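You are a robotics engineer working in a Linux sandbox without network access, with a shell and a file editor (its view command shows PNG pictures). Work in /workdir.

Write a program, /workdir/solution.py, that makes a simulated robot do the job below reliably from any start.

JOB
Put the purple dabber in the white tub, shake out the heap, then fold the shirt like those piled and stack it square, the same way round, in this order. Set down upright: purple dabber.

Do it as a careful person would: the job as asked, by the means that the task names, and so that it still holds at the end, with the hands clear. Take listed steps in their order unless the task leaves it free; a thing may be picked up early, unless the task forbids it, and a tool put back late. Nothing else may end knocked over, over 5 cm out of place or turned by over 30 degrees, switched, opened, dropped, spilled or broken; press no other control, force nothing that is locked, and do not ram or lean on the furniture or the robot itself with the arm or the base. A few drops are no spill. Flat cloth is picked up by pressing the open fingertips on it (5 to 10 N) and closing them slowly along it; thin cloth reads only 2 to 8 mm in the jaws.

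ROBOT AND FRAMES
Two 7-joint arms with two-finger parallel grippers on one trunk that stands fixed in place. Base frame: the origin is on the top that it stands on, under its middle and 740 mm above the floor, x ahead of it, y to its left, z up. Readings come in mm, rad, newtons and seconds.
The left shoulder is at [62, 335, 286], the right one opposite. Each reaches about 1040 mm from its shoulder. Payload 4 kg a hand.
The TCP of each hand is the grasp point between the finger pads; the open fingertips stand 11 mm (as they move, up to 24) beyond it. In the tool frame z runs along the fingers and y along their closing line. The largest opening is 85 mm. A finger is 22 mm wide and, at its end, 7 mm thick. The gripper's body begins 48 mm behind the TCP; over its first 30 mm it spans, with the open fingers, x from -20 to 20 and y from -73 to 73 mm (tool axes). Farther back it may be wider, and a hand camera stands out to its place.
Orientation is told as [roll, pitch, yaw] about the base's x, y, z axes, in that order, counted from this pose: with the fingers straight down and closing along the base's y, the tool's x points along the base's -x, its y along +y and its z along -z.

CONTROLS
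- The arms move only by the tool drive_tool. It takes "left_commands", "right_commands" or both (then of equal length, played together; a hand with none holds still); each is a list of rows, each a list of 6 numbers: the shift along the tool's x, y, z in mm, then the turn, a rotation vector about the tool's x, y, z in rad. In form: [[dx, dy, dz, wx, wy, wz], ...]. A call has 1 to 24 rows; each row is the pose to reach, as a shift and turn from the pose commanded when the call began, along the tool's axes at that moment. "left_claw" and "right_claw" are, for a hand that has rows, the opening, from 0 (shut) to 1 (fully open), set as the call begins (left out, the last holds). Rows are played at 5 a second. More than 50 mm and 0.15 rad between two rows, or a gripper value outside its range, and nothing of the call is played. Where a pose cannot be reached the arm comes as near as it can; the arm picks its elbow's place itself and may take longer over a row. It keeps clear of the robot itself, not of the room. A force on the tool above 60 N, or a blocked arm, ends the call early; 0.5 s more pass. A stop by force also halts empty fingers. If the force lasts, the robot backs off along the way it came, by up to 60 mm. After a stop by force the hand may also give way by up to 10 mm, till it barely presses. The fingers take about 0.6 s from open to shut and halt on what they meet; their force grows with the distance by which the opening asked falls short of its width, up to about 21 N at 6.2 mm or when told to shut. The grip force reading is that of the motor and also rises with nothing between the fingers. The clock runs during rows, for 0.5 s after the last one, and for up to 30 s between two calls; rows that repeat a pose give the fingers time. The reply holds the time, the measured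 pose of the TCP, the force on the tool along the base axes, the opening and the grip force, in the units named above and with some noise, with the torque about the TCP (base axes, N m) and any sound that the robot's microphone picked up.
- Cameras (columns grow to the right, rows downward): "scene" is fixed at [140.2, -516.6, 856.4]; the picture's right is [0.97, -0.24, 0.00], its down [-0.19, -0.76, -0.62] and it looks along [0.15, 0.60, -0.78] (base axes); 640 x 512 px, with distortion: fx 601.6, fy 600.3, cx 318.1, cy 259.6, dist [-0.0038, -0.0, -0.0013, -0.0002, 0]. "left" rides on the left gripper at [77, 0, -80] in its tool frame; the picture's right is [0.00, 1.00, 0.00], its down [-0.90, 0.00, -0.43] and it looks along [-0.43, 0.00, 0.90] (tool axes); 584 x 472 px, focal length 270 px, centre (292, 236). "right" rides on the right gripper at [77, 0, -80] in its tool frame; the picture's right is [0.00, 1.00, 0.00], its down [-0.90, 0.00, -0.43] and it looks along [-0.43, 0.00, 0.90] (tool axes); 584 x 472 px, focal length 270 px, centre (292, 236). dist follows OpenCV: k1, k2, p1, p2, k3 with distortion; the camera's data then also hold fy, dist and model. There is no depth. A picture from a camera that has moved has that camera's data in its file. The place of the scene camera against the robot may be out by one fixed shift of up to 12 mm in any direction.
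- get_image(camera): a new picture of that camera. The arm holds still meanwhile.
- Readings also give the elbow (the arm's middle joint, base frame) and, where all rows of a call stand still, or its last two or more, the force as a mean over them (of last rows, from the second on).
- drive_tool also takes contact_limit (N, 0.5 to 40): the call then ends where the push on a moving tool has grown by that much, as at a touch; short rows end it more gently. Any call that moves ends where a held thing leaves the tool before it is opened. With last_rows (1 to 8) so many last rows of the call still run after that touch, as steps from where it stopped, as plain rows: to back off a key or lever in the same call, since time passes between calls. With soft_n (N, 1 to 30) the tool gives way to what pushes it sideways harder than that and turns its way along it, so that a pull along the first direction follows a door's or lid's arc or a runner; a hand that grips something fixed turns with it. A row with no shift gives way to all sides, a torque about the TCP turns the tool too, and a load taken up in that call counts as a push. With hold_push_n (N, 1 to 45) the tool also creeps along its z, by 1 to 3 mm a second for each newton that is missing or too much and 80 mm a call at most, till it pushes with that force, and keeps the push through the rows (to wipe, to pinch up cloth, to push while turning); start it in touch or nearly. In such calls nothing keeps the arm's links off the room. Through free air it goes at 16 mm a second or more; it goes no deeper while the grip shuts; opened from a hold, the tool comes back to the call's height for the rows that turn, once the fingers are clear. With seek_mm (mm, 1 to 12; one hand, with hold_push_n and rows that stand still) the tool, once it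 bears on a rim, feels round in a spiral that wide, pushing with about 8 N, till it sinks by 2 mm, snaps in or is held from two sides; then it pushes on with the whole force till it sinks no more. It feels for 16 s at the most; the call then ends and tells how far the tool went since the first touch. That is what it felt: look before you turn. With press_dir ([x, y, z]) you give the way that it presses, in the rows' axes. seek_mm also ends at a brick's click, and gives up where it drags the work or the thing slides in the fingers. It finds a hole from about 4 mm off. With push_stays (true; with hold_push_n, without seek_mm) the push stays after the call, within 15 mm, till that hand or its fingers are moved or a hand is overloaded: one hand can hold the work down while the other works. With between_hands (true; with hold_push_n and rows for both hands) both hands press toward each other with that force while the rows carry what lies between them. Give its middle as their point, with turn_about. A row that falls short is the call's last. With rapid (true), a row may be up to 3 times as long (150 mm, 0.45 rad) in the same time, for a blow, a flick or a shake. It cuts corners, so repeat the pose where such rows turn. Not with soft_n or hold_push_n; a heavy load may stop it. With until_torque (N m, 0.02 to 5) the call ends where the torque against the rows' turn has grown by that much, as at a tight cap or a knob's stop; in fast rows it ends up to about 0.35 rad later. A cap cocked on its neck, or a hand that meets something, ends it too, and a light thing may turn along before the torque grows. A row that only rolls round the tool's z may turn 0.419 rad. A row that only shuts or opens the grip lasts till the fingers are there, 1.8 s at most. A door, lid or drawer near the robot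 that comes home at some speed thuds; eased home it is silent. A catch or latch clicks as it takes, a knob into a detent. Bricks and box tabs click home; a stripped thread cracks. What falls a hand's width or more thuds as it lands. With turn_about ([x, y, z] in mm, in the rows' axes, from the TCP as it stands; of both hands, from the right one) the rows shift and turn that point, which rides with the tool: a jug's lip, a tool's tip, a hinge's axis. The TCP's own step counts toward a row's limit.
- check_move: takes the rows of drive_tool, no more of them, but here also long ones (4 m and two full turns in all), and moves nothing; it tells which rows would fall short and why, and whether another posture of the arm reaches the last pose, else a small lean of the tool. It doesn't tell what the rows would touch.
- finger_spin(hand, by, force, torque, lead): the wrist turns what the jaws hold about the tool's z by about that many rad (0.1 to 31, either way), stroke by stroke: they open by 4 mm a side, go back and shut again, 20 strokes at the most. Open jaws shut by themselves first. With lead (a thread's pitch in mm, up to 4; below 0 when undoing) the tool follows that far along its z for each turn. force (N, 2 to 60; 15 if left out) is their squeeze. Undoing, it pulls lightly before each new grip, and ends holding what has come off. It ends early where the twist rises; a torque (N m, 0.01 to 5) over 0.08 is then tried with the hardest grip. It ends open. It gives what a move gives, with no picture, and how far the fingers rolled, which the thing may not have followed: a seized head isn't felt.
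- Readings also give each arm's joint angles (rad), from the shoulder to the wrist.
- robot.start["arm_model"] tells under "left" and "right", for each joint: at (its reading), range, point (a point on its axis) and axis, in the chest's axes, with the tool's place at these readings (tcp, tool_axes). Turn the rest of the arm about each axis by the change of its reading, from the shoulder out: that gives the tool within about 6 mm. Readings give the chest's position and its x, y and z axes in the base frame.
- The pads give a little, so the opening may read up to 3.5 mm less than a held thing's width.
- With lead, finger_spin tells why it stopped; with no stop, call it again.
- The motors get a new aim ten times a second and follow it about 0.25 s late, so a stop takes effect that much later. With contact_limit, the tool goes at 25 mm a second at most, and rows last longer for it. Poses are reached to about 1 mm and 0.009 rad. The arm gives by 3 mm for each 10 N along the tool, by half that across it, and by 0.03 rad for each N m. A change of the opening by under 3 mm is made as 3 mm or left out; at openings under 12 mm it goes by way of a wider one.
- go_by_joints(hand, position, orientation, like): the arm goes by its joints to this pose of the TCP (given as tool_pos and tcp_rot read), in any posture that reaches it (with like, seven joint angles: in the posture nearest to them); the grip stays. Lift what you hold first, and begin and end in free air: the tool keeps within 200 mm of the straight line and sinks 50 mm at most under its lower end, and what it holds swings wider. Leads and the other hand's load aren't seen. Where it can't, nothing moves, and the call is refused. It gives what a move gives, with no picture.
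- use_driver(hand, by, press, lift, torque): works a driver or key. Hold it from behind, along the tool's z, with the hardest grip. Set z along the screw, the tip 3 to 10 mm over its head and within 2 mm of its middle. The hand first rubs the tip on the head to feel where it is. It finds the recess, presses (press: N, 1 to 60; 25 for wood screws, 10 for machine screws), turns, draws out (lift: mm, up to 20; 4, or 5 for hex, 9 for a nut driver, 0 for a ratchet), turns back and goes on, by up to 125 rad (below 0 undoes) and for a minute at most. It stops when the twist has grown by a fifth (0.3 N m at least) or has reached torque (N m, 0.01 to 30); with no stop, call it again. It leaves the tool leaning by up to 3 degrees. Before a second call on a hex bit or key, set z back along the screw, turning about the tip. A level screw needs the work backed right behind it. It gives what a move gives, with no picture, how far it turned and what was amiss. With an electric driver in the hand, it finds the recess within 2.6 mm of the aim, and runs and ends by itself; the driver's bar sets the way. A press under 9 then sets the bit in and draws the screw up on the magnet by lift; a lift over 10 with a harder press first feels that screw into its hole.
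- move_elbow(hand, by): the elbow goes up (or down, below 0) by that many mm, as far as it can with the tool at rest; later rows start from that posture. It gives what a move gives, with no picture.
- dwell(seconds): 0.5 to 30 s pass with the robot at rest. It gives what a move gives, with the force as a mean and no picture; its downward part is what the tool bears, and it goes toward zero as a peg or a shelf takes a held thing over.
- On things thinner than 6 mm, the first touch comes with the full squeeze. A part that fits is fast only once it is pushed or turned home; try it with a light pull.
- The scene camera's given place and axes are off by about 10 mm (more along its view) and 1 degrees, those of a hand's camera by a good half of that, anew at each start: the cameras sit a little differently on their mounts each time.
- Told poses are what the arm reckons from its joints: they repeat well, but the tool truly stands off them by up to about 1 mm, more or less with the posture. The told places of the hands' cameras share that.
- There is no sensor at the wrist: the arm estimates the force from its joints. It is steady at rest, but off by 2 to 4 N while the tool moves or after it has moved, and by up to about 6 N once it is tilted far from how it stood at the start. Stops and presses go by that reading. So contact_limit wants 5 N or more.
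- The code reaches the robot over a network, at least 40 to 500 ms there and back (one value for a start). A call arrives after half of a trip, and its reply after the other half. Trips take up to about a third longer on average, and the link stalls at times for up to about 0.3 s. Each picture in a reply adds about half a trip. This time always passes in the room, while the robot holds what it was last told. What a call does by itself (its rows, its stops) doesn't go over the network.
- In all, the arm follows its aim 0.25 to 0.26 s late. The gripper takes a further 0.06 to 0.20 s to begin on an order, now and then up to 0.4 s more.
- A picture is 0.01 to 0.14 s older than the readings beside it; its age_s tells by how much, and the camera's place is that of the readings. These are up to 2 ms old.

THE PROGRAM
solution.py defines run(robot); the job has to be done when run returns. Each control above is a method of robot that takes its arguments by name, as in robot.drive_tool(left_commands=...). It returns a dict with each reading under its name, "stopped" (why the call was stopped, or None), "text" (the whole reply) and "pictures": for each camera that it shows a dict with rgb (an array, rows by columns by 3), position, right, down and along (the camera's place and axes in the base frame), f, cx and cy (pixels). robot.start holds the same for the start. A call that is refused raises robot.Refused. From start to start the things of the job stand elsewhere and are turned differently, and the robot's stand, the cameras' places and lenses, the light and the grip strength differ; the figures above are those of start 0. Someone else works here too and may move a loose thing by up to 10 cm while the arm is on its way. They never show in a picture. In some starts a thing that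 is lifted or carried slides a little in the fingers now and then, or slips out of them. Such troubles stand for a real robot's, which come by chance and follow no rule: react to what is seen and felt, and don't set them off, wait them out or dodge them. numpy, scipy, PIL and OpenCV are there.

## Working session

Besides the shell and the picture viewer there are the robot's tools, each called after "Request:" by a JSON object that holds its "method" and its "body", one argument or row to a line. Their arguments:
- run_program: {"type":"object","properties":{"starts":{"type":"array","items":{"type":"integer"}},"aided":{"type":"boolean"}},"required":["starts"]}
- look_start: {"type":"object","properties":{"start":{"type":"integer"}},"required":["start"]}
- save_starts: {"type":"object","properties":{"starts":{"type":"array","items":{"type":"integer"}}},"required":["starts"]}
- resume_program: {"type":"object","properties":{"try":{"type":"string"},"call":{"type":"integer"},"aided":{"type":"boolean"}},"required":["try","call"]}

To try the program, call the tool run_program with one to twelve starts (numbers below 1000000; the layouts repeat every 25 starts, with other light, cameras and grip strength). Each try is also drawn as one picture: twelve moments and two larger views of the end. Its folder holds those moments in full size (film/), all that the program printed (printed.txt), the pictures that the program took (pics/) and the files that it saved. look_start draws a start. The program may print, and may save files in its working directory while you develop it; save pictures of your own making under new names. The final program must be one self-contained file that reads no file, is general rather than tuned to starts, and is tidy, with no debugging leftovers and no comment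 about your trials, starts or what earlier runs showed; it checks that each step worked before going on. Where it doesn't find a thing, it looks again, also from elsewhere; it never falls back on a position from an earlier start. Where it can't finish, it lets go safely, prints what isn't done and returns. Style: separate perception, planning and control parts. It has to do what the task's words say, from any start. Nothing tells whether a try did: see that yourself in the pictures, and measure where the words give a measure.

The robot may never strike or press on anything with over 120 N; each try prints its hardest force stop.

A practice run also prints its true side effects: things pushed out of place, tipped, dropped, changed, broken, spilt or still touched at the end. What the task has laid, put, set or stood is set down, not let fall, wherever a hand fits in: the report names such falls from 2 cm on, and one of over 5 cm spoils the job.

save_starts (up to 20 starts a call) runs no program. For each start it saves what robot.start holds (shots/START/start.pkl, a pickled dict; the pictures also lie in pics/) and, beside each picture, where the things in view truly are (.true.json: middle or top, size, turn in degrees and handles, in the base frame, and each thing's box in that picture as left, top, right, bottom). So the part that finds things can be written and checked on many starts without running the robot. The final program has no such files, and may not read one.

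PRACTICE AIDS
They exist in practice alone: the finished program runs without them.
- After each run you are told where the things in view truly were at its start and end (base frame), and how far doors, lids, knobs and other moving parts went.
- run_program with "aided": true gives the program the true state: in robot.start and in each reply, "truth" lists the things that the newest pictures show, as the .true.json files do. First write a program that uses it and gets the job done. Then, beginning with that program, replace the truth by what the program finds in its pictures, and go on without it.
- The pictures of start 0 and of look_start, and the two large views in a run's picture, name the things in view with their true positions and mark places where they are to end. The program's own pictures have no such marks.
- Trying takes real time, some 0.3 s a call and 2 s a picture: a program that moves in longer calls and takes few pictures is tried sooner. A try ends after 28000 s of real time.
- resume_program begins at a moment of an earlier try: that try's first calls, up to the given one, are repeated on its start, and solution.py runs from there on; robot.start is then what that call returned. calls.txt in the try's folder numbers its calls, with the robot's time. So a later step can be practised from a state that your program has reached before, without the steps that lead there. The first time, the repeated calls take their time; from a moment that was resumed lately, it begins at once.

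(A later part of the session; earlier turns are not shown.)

```bash
cd /workdir && cat src/a_head.py src/b_see.py
```

```text
"""Put the purple dabber in the tub, shake out the shirt, fold it and stack it on the pile.

The file has four parts: geometry, perception, planning and control.
Lengths are in mm, angles in degrees, and places in the base frame.
"""
import itertools
from contextlib import suppress
from dataclasses import dataclass

import cv2
import numpy as np
from scipy import linalg, ndimage, spatial, stats
from scipy.spatial.transform import Rotation

HANDS = ("left", "right")


class Unfinished(Exception):
    """A step of the job cannot be done."""


# ----------------------------------------------------------------------------
# Geometry
# ----------------------------------------------------------------------------

SHOULDER = {"left": np.array([60.0, 330.0, 286.0]), "right": np.array([60.0, -330.0, 286.0])}
UPPER_ARM, FOREARM, WRIST_TO_TCP = 420.8, 314.4, 309.5
WRIST_REACH = (268.0, 712.0)
WRIST_BEND, WRIST_ROLL = 108.0, 155.0
REAR_LIMIT = -130.0
FULL_OPENING, FINGER_WIDTH = 85.0, 22.0
CAMERA_IN_TOOL, CAMERA_PLAY = np.array([79.0, 0.0, -79.0]), np.array([4.0, 4.0, 8.0])
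CAMERA_AXES = np.array([[0.0, 1.0, 0.0], [-0.9018, 0.0, -0.4321], [-0.4321, 0.0, 0.9018]])
TOOL_AT_ZERO = np.diag([-1.0, 1.0, -1.0])
# Spheres (centre, radius) that cover a hand, in the tool frame, and the camera mast.
HAND_SPHERES = np.array([
    [0, 0, 5, 22], [0, 30, -50, 32], [0, -30, -50, 32], [0, 0, -100, 44], [0, 0, -150, 46], [0, 0, -205, 48],
    [0, 0, -260, 52], [0, 0, -310, 56], [80, 0, -85, 26], [58, 0, -165, 36], [-48, 0, -140, 24]], float)
MAST_SPHERES = np.array([[0, 0, 25, 52], [25, 0, 75, 32], [0, 0, 150, 30], [-25, 0, 250, 30], [-55, 0, 350, 30]], float)


def vec(*values):
    return np.array(values, float)


def unit(angle):
    return vec(np.cos(np.radians(angle)), np.sin(np.radians(angle)))


def bearing(v):
    v = np.asarray(v, float)
    return np.degrees(np.arctan2(v[..., 1], v[..., 0]))


def wrap(angle):
    return (angle + 180.0) % 360.0 - 180.0


def length(v):
    return np.linalg.norm(v, axis=-1)


def at_height(xy, z):
    xy = np.asarray(xy, float)[..., :2]
    return np.concatenate([xy, np.broadcast_to(z, xy.shape[:-1])[..., None]], -1)


def finger_reach(opening):
    """How far the fingertips stand beyond the TCP."""
    return np.sqrt(57.0 ** 2 - (0.4265 * opening) ** 2) - 33.0


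@dataclass
class Frame:
    """A place and a heading on the table; local coordinates are (along, to the left)."""
    origin: np.ndarray
    heading: float

    @property
    def axes(self):
        return np.array([unit(self.heading), unit(self.heading + 90)])

    def world(self, local):
        return self.origin + np.asarray(local, float) @ self.axes

    def local(self, xy):
        return (np.asarray(xy, float)[..., :2] - self.origin) @ self.axes.T


@dataclass
class Block:
    """A box that stands on the table; cut tells that it was seen only in part."""
    frame: Frame
    size: tuple
    top: float
    cut: bool = False

    @property
    def place(self):
        return self.frame.origin

    def distance(self, xy):
        """The distance from its outline, below zero inside."""
        out = np.abs(self.frame.local(xy)) - np.array(self.size) / 2
        return length(np.maximum(out, 0)) + np.minimum(out.max(-1), 0)


def pose(point, z, heading, lean=(0.0, 0.0)):
    """A hand pose [x, y, z, heading, lean x, lean y].

    x, y, z is the point between the ends of the shut fingers. The heading is the side
    that the camera is on; the jaws close across it. The lean is the way that the body
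    of the hand is tipped from upright, and by how much. Rows of poses may be blended.
    """
    return vec(point[0], point[1], z, heading, lean[0], lean[1])


def tool_frames(poses):
    """TCP places and tool axes of an array of poses."""
    flat = np.reshape(poses, (-1, 6))
    tip = Rotation.from_rotvec(np.radians(np.c_[-flat[:, 5], flat[:, 4], np.zeros(len(flat))]))
    turn = Rotation.from_rotvec(np.radians(flat[:, 3:4]) * vec(0, 0, 1))
    axes = (tip * turn).as_matrix() * vec(1, -1, -1)
    tcp = flat[:, :3] - axes[:, :, 2] * finger_reach(0.0)
    shape = np.shape(poses)[:-1]
    return tcp.reshape(*shape, 3), axes.reshape(*shape, 3, 3)


def pose_of(hand, tcp, axes):
    """The inverse of tool_frames, with the heading counted on from the arm's own direction."""
    up = -axes[:, 2]
    lean = unit(bearing(up)) * np.degrees(np.arccos(np.clip(up[2], -1, 1)))
    upright = Rotation.from_rotvec(np.radians([lean[1], -lean[0], 0])).apply(axes[:, 0])
    point = tcp + axes[:, 2] * finger_reach(0.0)
    arm = bearing(tcp + up * WRIST_TO_TCP - SHOULDER[hand])
    return pose(point, point[2], arm + wrap(bearing(upright) - arm), lean)


class Posture:
    """The elbow-up posture of one arm at each of an array of poses."""

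    def __init__(self, hand, poses):
        self.hand = hand
        self.tcp, self.axes = tool_frames(poses)
        self.wrist = self.tcp - self.axes[..., 2] * WRIST_TO_TCP
        reach = self.wrist - SHOULDER[hand]
        self.span, self.swing = length(reach), bearing(reach)
        span = np.clip(self.span, 120, UPPER_ARM + FOREARM - 0.01)
        self.pitch = np.arctan2(length(reach[..., :2]), reach[..., 2]) - np.arccos(
            (UPPER_ARM ** 2 + span ** 2 - FOREARM ** 2) / (2 * UPPER_ARM * span))
        self.fold = np.arccos((span ** 2 - UPPER_ARM ** 2 - FOREARM ** 2) / (2 * UPPER_ARM * FOREARM))
        out = reach[..., :2] / length(reach[..., :2])[..., None]
        self.elbow = SHOULDER[hand] + UPPER_ARM * at_height(out * np.sin(self.pitch)[..., None], np.cos(self.pitch))
        forearm = (self.wrist - self.elbow) / length(self.wrist - self.elbow)[..., None]
        self.bend = np.degrees(np.arccos(np.clip((forearm * self.axes[..., 2]).sum(-1), -1, 1)))
        self.roll = np.asarray(poses)[..., 3] - self.swing

    def rearmost_elbow(self, sag=70.0):
        """The least x that the elbow can come to when the arm lets it sink a little."""
        line = (self.wrist - SHOULDER[self.hand]) / self.span[..., None]
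        middle = SHOULDER[self.hand] + line * ((self.elbow - SHOULDER[self.hand]) * line).sum(-1, keepdims=True)
        up = self.elbow - middle
        aside = np.cross(line, up)
        limit = np.arccos(1 - sag / np.maximum(up[..., 2], sag / 2))
        angle = np.clip(np.arctan2(-aside[..., 0], -up[..., 0]), -limit, limit)
        return middle[..., 0] + up[..., 0] * np.cos(angle) + aside[..., 0] * np.sin(angle)

    def spheres(self):
        """Centres and radii of spheres that cover the arm from the upper arm on; they grow toward the elbow, which strays."""
        shoulder, parts = SHOULDER[self.hand], np.linspace(0.15, 0.85, 5)[:, None]
        hand = self.tcp[..., None, :] + np.einsum("...ij,kj->...ki", self.axes, HAND_SPHERES[:, :3])
        fore = self.wrist[..., None, :] + parts * (self.elbow - self.wrist)[..., None, :]
        upper = self.elbow[..., None, :] + np.linspace(0, 0.85, 7)[:, None] * (shoulder - self.elbow)[..., None, :]
        return np.concatenate([hand, fore, upper], -2), np.r_[HAND_SPHERES[:, 3], np.linspace(52, 75, 5), np.linspace(80, 54, 7)]

    def joints(self):
        """The seven joint angles (rad) of a single pose."""
        swing = np.radians(self.swing)
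        forearm = Rotation.from_euler("ZY", [swing, self.pitch + self.fold]).as_matrix()
        j5, j6, j7 = Rotation.from_matrix(forearm.T @ self.axes * vec(-1, -1, 1)).as_euler("ZYZ")
        side = 1 if self.hand == "left" else -1
        return [float(j) for j in (-side * swing, self.pitch, 0, self.fold, side * j5, j6, side * j7)]


def sphere_gap(a, b):
    (centres_a, radii_a), (centres_b, radii_b) = a, b
    squares = ((centres_a ** 2).sum(-1)[..., :, None] + (centres_b ** 2).sum(-1)[..., None, :]
               - 2 * centres_a @ np.swapaxes(centres_b, -1, -2))
    return (np.sqrt(np.maximum(squares, 0)) - radii_a[:, None] - radii_b).min((-1, -2))


def column(hand):
    """Spheres that cover the fixed part of an arm."""
    return at_height(np.tile(SHOULDER[hand], (6, 1)), np.linspace(30, 290, 6)), np.full(6, 52.0)


def body_gap(hand, centres, radii):
    """The room between the spheres of one arm and the camera mast, or between its hand and its own column."""
    count = len(HAND_SPHERES)
    return np.minimum(sphere_gap((centres, radii), (MAST_SPHERES[:, :3], MAST_SPHERES[:, 3])),
                      sphere_gap((centres[..., :count, :], radii[:count]), column(hand)))


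# ----------------------------------------------------------------------------
# Perception
# ----------------------------------------------------------------------------

DABBER_WIDTH, DABBER_HEIGHT, LYING_MIDDLE, LYING_DROOP = 34.0, 50.0, 15.0, 9.0
DABBER_PROFILE = ((11, 17), (19, 17), (24, 7.5), (35, 7.5), (39, 11.5), (49, 11.5))
TUB_SIDE, TUB_HEIGHT, TUB_FLOOR = 115.0, 40.0, 4.0
PILE_HEIGHT, PILE_ROUNDING, TRAY_BORDER = 46.0, 12.0, 28.0
HEAP_HEIGHT, HEM_WIDTH, SHIRT_LENGTH = 115.0, 312.0, 430.0
HALF_AREA = 68000.0
# The left half of the flat shirt's outline, from the middle of the hem to the collar.
SHIRT_SHAPE = ((0, 0), (0, 155), (250, 157), (270, 190), (345, 200), (385, 160), (420, 65), (420, 0))
RELEASE_DRIFT = 80.0
CLEAR_ROWS = 280


def disc(radius):
    return cv2.getStructuringElement(cv2.MORPH_ELLIPSE, (2 * radius + 1, 2 * radius + 1))


def closed(mask, radius):
    return cv2.morphologyEx(mask.astype(np.uint8), cv2.MORPH_CLOSE, disc(radius)) > 0


def opened(mask, radius):
    return cv2.morphologyEx(mask.astype(np.uint8), cv2.MORPH_OPEN, disc(radius)) > 0


def largest(mask):
    """The largest patch of a mask, with its holes filled."""
    labels, count = ndimage.label(mask)
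    return ndimage.binary_fill_holes(labels == 1 + np.argmax(np.bincount(labels.ravel())[1:])) if count else mask


def pixels_of(mask):
    return np.argwhere(mask)[:, ::-1].astype(float)


def border_of(mask):
    contours, _ = cv2.findContours(mask.astype(np.uint8), cv2.RETR_EXTERNAL, cv2.CHAIN_APPROX_NONE)
    return max(contours, key=len)[:, 0].astype(float)


def camera_shift(pictures):
    """How far a hand camera sits off its told place, along its own axes, from the edges of the open pads."""
    red = np.mean([picture["rgb"][..., 0] for picture in pictures], 0, np.float32)
    light = np.log(cv2.GaussianBlur(red, (0, 0), 0.7) + 20)
    focus, middle = pictures[0]["f"], vec(pictures[0]["cx"], pictures[0]["cy"]) - 0.5
    x, y, z = FINGER_WIDTH / 2, FULL_OPENING / 2, finger_reach(FULL_OPENING) - 1
    edges = [((x, y + 1, z), (x, y + 6, z), (0, 0, 1)), ((x - 2, y, z), (2 - x, y, z), (0, -1, 0)),
             ((-x, y, z - 3), (-x, y, z - 30), (0, -1, 0))]
    shift = np.zeros(3)
    for step, count, gap in ((1.5, 15, 1.4), (0.3, 9, 0.8)):
        beside = np.array([np.vstack([np.linspace(a, b, 10) + side * vec(*out) for a, b, out in edges]) for side in (gap, -gap)])
        beside = (np.concatenate([beside, beside * vec(1, -1, 1)], 1) - CAMERA_IN_TOOL) @ CAMERA_AXES.T
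        shifts = shift + step * (np.indices([2 * count + 1] * 3).reshape(3, -1).T - count)
        seen = beside - shifts[:, None, None]
        pixels = middle + focus * seen[..., :2] / seen[..., 2:]
        values = ndimage.map_coordinates(light, [pixels[..., 1], pixels[..., 0]], order=1)
        contrast = np.clip(values[:, 0] - values[:, 1], -0.1, 0.6).mean(1)
        shift = shifts[np.argmax(contrast - 0.006 * length(shifts / CAMERA_PLAY) ** 2)]
    return shift if contrast.max() > 0.25 else np.zeros(3)


class View:
    """A picture of a hand camera, with its colours sorted out."""

    def __init__(self, picture, shift, robot_parts):
        self.rgb = np.ascontiguousarray(picture["rgb"], np.uint8)
        self.axes = np.array([picture[name] for name in ("right", "down", "along")], float)
        self.place = np.array(picture["position"], float) + shift @ self.axes
        self.focus, self.middle = picture["f"], vec(picture["cx"], picture["cy"]) - 0.5
        self.clear = self.clear_of(robot_parts)
        red, green, blue = cv2.GaussianBlur(self.rgb.astype(np.float32), (0, 0), 0.8).transpose(2, 0, 1)
        # The lack of blue sets the yellow shirt off from the wood, and the wood from what is white or grey.
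        tan = (green - blue) / np.minimum(1, (green + 5) / 180)
        warm = (red > green) & (green > blue + 28) & (green > 120) & (green < 245) & (red - green < 1.1 * (green - blue))
        tans = tan[warm] if warm.any() else vec(55)
        wood = np.percentile(tans[tans < np.percentile(tans, 25) + 30], 90)
        self.yellow = (tan > wood + 17) & (red - green < 0.75 * (green - blue)) & (green > 40) & (red > green - 8)
        self.red = (red - green > 55) & (red - green > 1.15 * (green - blue)) & (red > blue + 50)
        self.purple = (blue > green + 22) & (red > green + 8)
        self.blue = (blue > red + 22) & (green > red + 12)
        self.wood = (tan > wood - 26) & (red >= green - 8)
        self.white = (tan < wood - 26) & (green > 90) & ~self.blue
        self.tan = np.where(self.blue, 0.85, np.clip(tan / wood, 0, 0.85))
        self.glare = green > 246

    def clear_of(self, robot_parts):
        """The pixels in which no part of the robot stands."""
        clear = np.ones(self.rgb.shape[:2], np.uint8)
        clear[CLEAR_ROWS:] = 0
        for centres, radii in robot_parts:
            for centre, radius in zip(centres, radii):
                depth = (centre - self.place) @ self.axes[2]
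                if depth > radius:
                    cv2.circle(clear, [int(v) for v in self.project(centre)], int(self.focus * radius / depth), 0, -1)
        return clear > 0

    def project(self, points):
        seen = (points - self.place) @ self.axes.T
        return self.middle + self.focus * seen[..., :2] / np.maximum(seen[..., 2:], 1)

    def on_plane(self, pixels, z):
        """The places at a given height that these pixels show."""
        rays = at_height((pixels - self.middle) / self.focus, 1.0) @ self.axes
        return self.place[:2] + rays[..., :2] * (z - self.place[2]) / np.minimum(rays[..., 2:], -0.05)

    def sample(self, mask, places, z):
        """What a mask holds at a grid of places at a given height."""
        pixels = self.project(at_height(places, z)).astype(np.float32)
        return cv2.remap(mask.astype(np.float32), pixels[..., 0], pixels[..., 1], cv2.INTER_LINEAR)

    def near(self, block, margin, z):
        """The pixels that show the surroundings of a block."""
        places = self.on_plane(np.indices(self.clear.shape).transpose(1, 2, 0)[..., ::-1], z)
        return block.distance(places) < margin

    def cuts(self, mask):
        """Whether a patch runs out of the picture or down to the fingers."""
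        return bool(mask[:2].any() or mask[CLEAR_ROWS - 2:].any() or mask[:, :2].any() or mask[:, -2:].any())


def grid(x_range, y_range, step):
    return np.stack(np.meshgrid(np.arange(*x_range, step), np.arange(*y_range, step), indexing="ij"), -1).astype(float)


def find_table(views):
    """The table top, as far as the views show it; it ends where the colour of the wood falls off."""
    places = grid((100, 900), (-1200, 1201), 4)
    seen = sum(view.sample(view.clear, places, 0) for view in views)
    tan = sum(view.sample(view.tan * view.clear, places, 0) for view in views) / np.maximum(seen, 0.01)
    tan[seen < 0.9] = np.nan

    def end(lines, stations):
        shown = np.isfinite(lines).sum(1) > 25
        profile, stations = np.nanpercentile(lines[shown], 65, axis=1), stations[shown]
        fall = profile[:-4] - profile[4:]
        return stations[np.argmax(ndimage.uniform_filter1d(fall, 3)) + 2] if fall.max() > 0.14 else stations[-1]

    x, y = places[:, 0, 0], places[0, :, 1]
    front = end(tan[x > 350][:, abs(y) < 380], x[x > 350])
    across = tan[x < front - 10].T
    left, right = end(across[y > 300], y[y > 300]), end(across[y < -300][::-1], y[y < -300][::-1])
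    return Block(Frame(vec(0, (left + right) / 2), 0), (2 * front, left - right), 0)


def find_tub(view, around=None):
    """The white square with wood round it, as a block, or None."""
    step = 4 if around is None else 2
    area = ((100, 700), (-1100, 1100)) if around is None else [(v - 200, v + 200) for v in around]
    places = grid(*area, step)
    white = view.sample((view.white | view.red) & view.clear, places, TUB_HEIGHT)
    wood = view.sample(view.wood & ~view.red & view.clear, places, TUB_HEIGHT)
    offsets = grid(*[(-96, 97)] * 2, step)
    best = (0.42, None)
    for heading in range(0, 90, 2 * step):
        out = Block(Frame(vec(0, 0), heading), (TUB_SIDE - 20, TUB_SIDE - 20), 0).distance(offsets) - 10
        inside, rim, ring = (np.float32(part / part.sum()) for part in (out < 0, abs(out + 5) < 5, abs(out - 6) < 6))
        score = (cv2.filter2D(white - 2 * wood, -1, (inside + rim) / 2) + cv2.filter2D(wood - white, -1, ring)) / 2
        at = np.unravel_index(score.argmax(), score.shape)
        if score[at] > best[0]:
            shown = view.sample(view.clear, places[at] + offsets, TUB_HEIGHT)[out < 0].mean()
            best = (score[at], Block(Frame(places[at], heading), (TUB_SIDE, TUB_SIDE), TUB_HEIGHT, shown < 0.9))
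    return best[1]


def shows_tub(view, tub):
    """Whether the tub is where it was, as far as this view shows that place."""
    places = tub.frame.world(grid(*[(-48, 49)] * 2, 4))
    seen = view.clear & ~view.purple & ~view.red
    return view.sample(view.wood & seen, places, TUB_HEIGHT).sum() < 0.12 * view.sample(seen, places, TUB_HEIGHT).sum()


def find_in_tub(view, tub):
    """The orange dabber that is in the tub already, as a block, or None."""
    patch = largest(opened(view.red & view.near(tub, 0, 30), 1))
    if patch.sum() < 25:
        return None
    return Block(Frame(view.on_plane(pixels_of(patch).mean(0), 33), 0), (DABBER_WIDTH,) * 2, TUB_FLOOR + DABBER_HEIGHT)


@dataclass
class Dabber:
    """Where the purple dabber's middle is, and for one that lies, the direction from its foot to its knob."""
    place: np.ndarray
    lying: float = None
    cut: bool = False

    def silhouette(self, view):
        """The pixels that its purple part would fill."""
        level, down = unit(LYING_DROOP)
        axis = vec(0, 0, 1) if self.lying is None else at_height(level * unit(self.lying), -down)
        middle = at_height(self.place, DABBER_HEIGHT / 2 if self.lying is None else LYING_MIDDLE)
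        circle = unit(np.arange(0, 360, 20)).T @ linalg.null_space(axis[None]).T
        rings = [view.project(middle + axis * (z - DABBER_HEIGHT / 2) + radius * circle) for z, radius in DABBER_PROFILE]
        mask = np.zeros(view.clear.shape, np.uint8)
        for pair in zip(rings, rings[1:]):
            cv2.fillConvexPoly(mask, cv2.convexHull(np.int32(16 * np.vstack(pair))), 1, shift=4)
        return mask > 0


def find_dabber(view):
    """The purple dabber, standing or lying as fits its patch best, or None."""
    patch = largest(opened(view.purple, 1))
    if patch.sum() < 25:
        return None
    seen = view.on_plane(pixels_of(patch).mean(0), DABBER_HEIGHT / 2)
    options = []
    for lying in (None, *range(0, 360, 10)):
        shape = Dabber(seen, lying).silhouette(view)
        if shape.any():
            dabber = Dabber(2 * seen - view.on_plane(pixels_of(shape).mean(0), DABBER_HEIGHT / 2), lying)
            shape = dabber.silhouette(view)
            options.append(((shape & patch).sum() / (shape | patch).sum() + 0.04 * (lying is None), dabber))
    return max(options, key=lambda option: option[0])[1] if options else None


def find_pile(view):
    """The top shirt of the pile, as a block that heads from its collar to its fold, or None."""
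    patch = largest(opened(view.blue & view.clear, 1))
    if patch.sum() < 400:
        return None
    middle, size, heading = cv2.minAreaRect(view.on_plane(border_of(patch), PILE_HEIGHT - 4).astype(np.float32))
    frame = Frame(vec(*middle), heading + 90 * (size[1] > size[0]))
    # The print lies nearer to the fold than to the collar.
    printed = pixels_of(patch & ~view.blue)
    if len(printed) and frame.local(view.on_plane(printed.mean(0), PILE_HEIGHT))[0] < 0:
        frame.heading += 180
    frame.heading = wrap(frame.heading)
    return Block(frame, (max(size) + PILE_ROUNDING, min(size) + PILE_ROUNDING), PILE_HEIGHT, view.cuts(patch))


@dataclass
class Corner:
    place: np.ndarray
    outward: float
    angle: float


class Outline:
    """The edge of the shirt as seen from above: points 2 mm apart, anticlockwise."""

    def __init__(self, view, patch, z):
        points = ndimage.gaussian_filter1d(view.on_plane(border_of(patch), z), 1.0, axis=0, mode="wrap")
        self.area = cv2.contourArea(points.astype(np.float32), oriented=True)
        points = points[::1 if self.area > 0 else -1]
        points = np.vstack([points, points[:1]])
        run = np.r_[0, np.cumsum(length(np.diff(points, axis=0)))]
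        self.points = np.stack([np.interp(np.arange(0, run[-1], 2.0), run, v) for v in points.T], -1)
        self.area, self.cut = abs(self.area), view.cuts(patch)
        self.place = (self.points.min(0) + self.points.max(0)) / 2
        roof = largest(opened(view.red & patch, 1))
        seen = roof.sum() * ((view.place[2] - z) / view.focus) ** 2
        self.roof = view.on_plane(pixels_of(roof).mean(0), z) if seen > 400 else None

    def corners(self, reach, bluntest):
        """The corners that point outward, judged over a given length of the edge to both sides."""
        count = int(reach / 2)
        before, after = self.points - np.roll(self.points, count, 0), np.roll(self.points, -count, 0) - self.points
        turn = wrap(bearing(after) - bearing(before))
        peaks = (turn == ndimage.maximum_filter1d(turn, 2 * count + 1, mode="wrap")) & (turn > 180 - bluntest)
        return [Corner(self.points[k], bearing(before[k]) + turn[k] / 2 - 90, 180 - turn[k])
                for k in np.flatnonzero(peaks)]

    def sides(self, frame, stations):
        """The right and the left edge, across a frame, at given distances along it."""
        along, across = frame.local(self.points).T
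        near = np.abs(along - np.clip(stations, along.min(), along.max())[:, None]) < 2.5
        return np.where(near, across, np.inf).min(1), np.where(near, across, -np.inf).max(1)

    def ends(self, frame, offsets):
        """The near and the far end, along a frame, at given distances to its left."""
        return self.sides(Frame(frame.origin, frame.heading - 90), -np.asarray(offsets, float))

    def block(self, top):
        middle, size, heading = cv2.minAreaRect(self.points.astype(np.float32))
        return Block(Frame(vec(*middle), heading), size, top)


def find_shirt(view, z):
    """The outline of the yellow shirt, taken to be at a given height, or None."""
    rough = largest(closed(opened(view.yellow, 1), 3))
    if rough.sum() < 500:
        return None
    # Colour models made from this picture settle the edge where sun or shade hides the yellow.
    away, within = ndimage.distance_transform_edt(~rough), ndimage.distance_transform_edt(rough)
    labels = np.select([within > 3, rough | (view.glare & (away < 12)), away < 25],
                       [cv2.GC_FGD, cv2.GC_PR_FGD, cv2.GC_PR_BGD], cv2.GC_BGD).astype(np.uint8)
    window = ndimage.find_objects((away < 45).astype(int))[0]
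    cv2.setRNGSeed(0)
    labels[window] = cv2.grabCut(view.rgb[window].copy(), labels[window].copy(), None, np.zeros((1, 65)),
                                 np.zeros((1, 65)), 3, cv2.GC_INIT_WITH_MASK)[0]
    return Outline(view, largest(opened(labels % 2 == 1, 1)), z)


def find_hem(outline, heading=None):
    """The frame and the width of the edge that looks most like the hem, or None.

    The heading, if there is one, is the likely direction from the hem into the shirt.
    """
    edge = spatial.cKDTree(outline.points)
    best = (14.0, None)
    for a, b in itertools.permutations(outline.corners(36, 140), 2):
        width, frame = length(b.place - a.place), Frame((a.place + b.place) / 2, bearing(b.place - a.place) + 90)
        shape = np.vstack([np.linspace((0, -width / 2), (0, width / 2), 12),
                           *[np.linspace((20, side), (160, side), 8) for side in (-HEM_WIDTH / 2, HEM_WIDTH / 2)]])
        beyond = -frame.local(outline.points)[:, 0].min()
        misfit = edge.query(frame.world(shape))[0].mean() + abs(width - HEM_WIDTH + 10) / 8 + max(0, beyond - 20) / 3
        misfit += 5 * (heading is not None and abs(wrap(frame.heading - heading)) > 45)
        if misfit < best[0]:
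            best = (misfit, (frame, width))
    return best[1]


def find_loose_hem(outline, released):
    """The frame and the width of a straight edge from a place where a hand let go to a free, square corner, or None."""
    if outline.area < HALF_AREA or not len(released):
        return None
    edge = spatial.cKDTree(outline.points)
    best = (16.0, None)
    for a, b in itertools.permutations(outline.corners(36, 140), 2):
        width, frame = length(b.place - a.place), Frame((a.place + b.place) / 2, bearing(b.place - a.place) + 90)
        (near, _), (far, angle) = sorted((length(released - end.place).min(), end.angle) for end in (a, b))
        beyond = -frame.local(outline.points)[:, 0].min()
        misfit = edge.query(np.linspace(a.place, b.place, 14))[0].mean() + abs(width - HEM_WIDTH + 22) / 20
        misfit += max(0, beyond - 20) / 3 + abs(angle - 90) / 8 + near / 30
        if near < RELEASE_DRIFT and far > 120 and 170 < width < 345 and misfit < best[0]:
            best = (misfit, (frame, width))
    return best[1]


def find_spread(outline):
    """The frame at the hem of a shirt that lies nearly spread out, whichever side is up, or None."""
    half = np.vstack([np.linspace(a, b, int(length(np.subtract(b, a)) / 15)) for a, b in zip(SHIRT_SHAPE, SHIRT_SHAPE[1:])])
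    shape, edge = np.vstack([half, half * vec(1, -1)]), spatial.cKDTree(outline.points)
    options = []
    for heading in range(-180, 180, 6):
        frame = Frame(outline.points.mean(0) - shape[:, 0].mean() * unit(heading), heading)
        for _ in range(6):
            gaps, nearest = edge.query(frame.world(shape))
            frame.origin = frame.origin + np.average(outline.points[nearest] - frame.world(shape), 0, 1 / (gaps + 10))
        options.append((gaps.mean(), frame))
    misfit, frame = min(options, key=lambda option: option[0])
    return frame if misfit < 26 else None


def along_the_sides(outline, frame):
    """The frame of a flat shirt: in the middle of its hem, heading along its sides."""
    for _ in range(2):
        stations = np.arange(40, 230, 10.0)
        slope, start = stats.theilslopes(np.mean(outline.sides(frame, stations), 0), stations)[:2]
        frame = Frame(frame.world((0, start)), frame.heading + np.degrees(np.arctan(slope)))
        frame.origin = frame.world((np.median(outline.ends(frame, np.arange(-70, 71, 10))[0]), 0))
    return frame


def across_the_fold(outline, frame):
    """The frame of a shirt that is folded in half: on the fold, heading square from it through body and collar."""
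    for _ in range(2):
        offsets = np.arange(-120, 121, 10.0)
        slope, start = stats.theilslopes(outline.ends(frame, offsets)[0], offsets)[:2]
        frame = Frame(frame.world((start, 0)), frame.heading - np.degrees(np.arctan(slope)))
        collar = collar_tips(outline, frame) - vec(15, 20)
        frame.origin = frame.world((0, np.mean(outline.sides(frame, np.r_[20, 35, 50, collar]))))
    return frame


def collar_tips(outline, frame):
    """How far along a frame the shirt reaches."""
    return np.mean([outline.ends(frame, side * np.arange(15, 76, 5))[1].max() for side in (-1, 1)])


def lies_flat(outline, frame):
    """Whether the shirt has its full length and, at the waist, its full width."""
    right, left = outline.sides(frame, np.arange(60, 201, 20.0))
    return collar_tips(outline, frame) > SHIRT_LENGTH - 22 and np.abs(left - right - HEM_WIDTH).mean() < 20


def packet_error(outline, pile):
    """By how much the folded shirt misses what is allowed: in place, in size, or by sticking out. At most zero if neat."""
    half = np.array(pile.size) / 2
    ends = np.array(outline.ends(pile.frame, np.linspace(-0.8, 0.8, 15) * half[1]))
    sides = np.array(outline.sides(pile.frame, np.linspace(-0.8, 0.8, 15) * half[0]))
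    edges = np.array([np.percentile(edge * sign, 75) for pair in (ends, sides) for edge, sign in zip(pair, (-1, 1))])
    edges = edges.reshape(2, 2)
    points = pile.frame.local(outline.points)
    sticking_out = np.c_[-points.min(0), points.max(0)] - edges
    return max(np.abs(edges - half[:, None]).max() - 21, np.abs(edges.sum(1) - pile.size).max() - 23, sticking_out.max() - 15)
```

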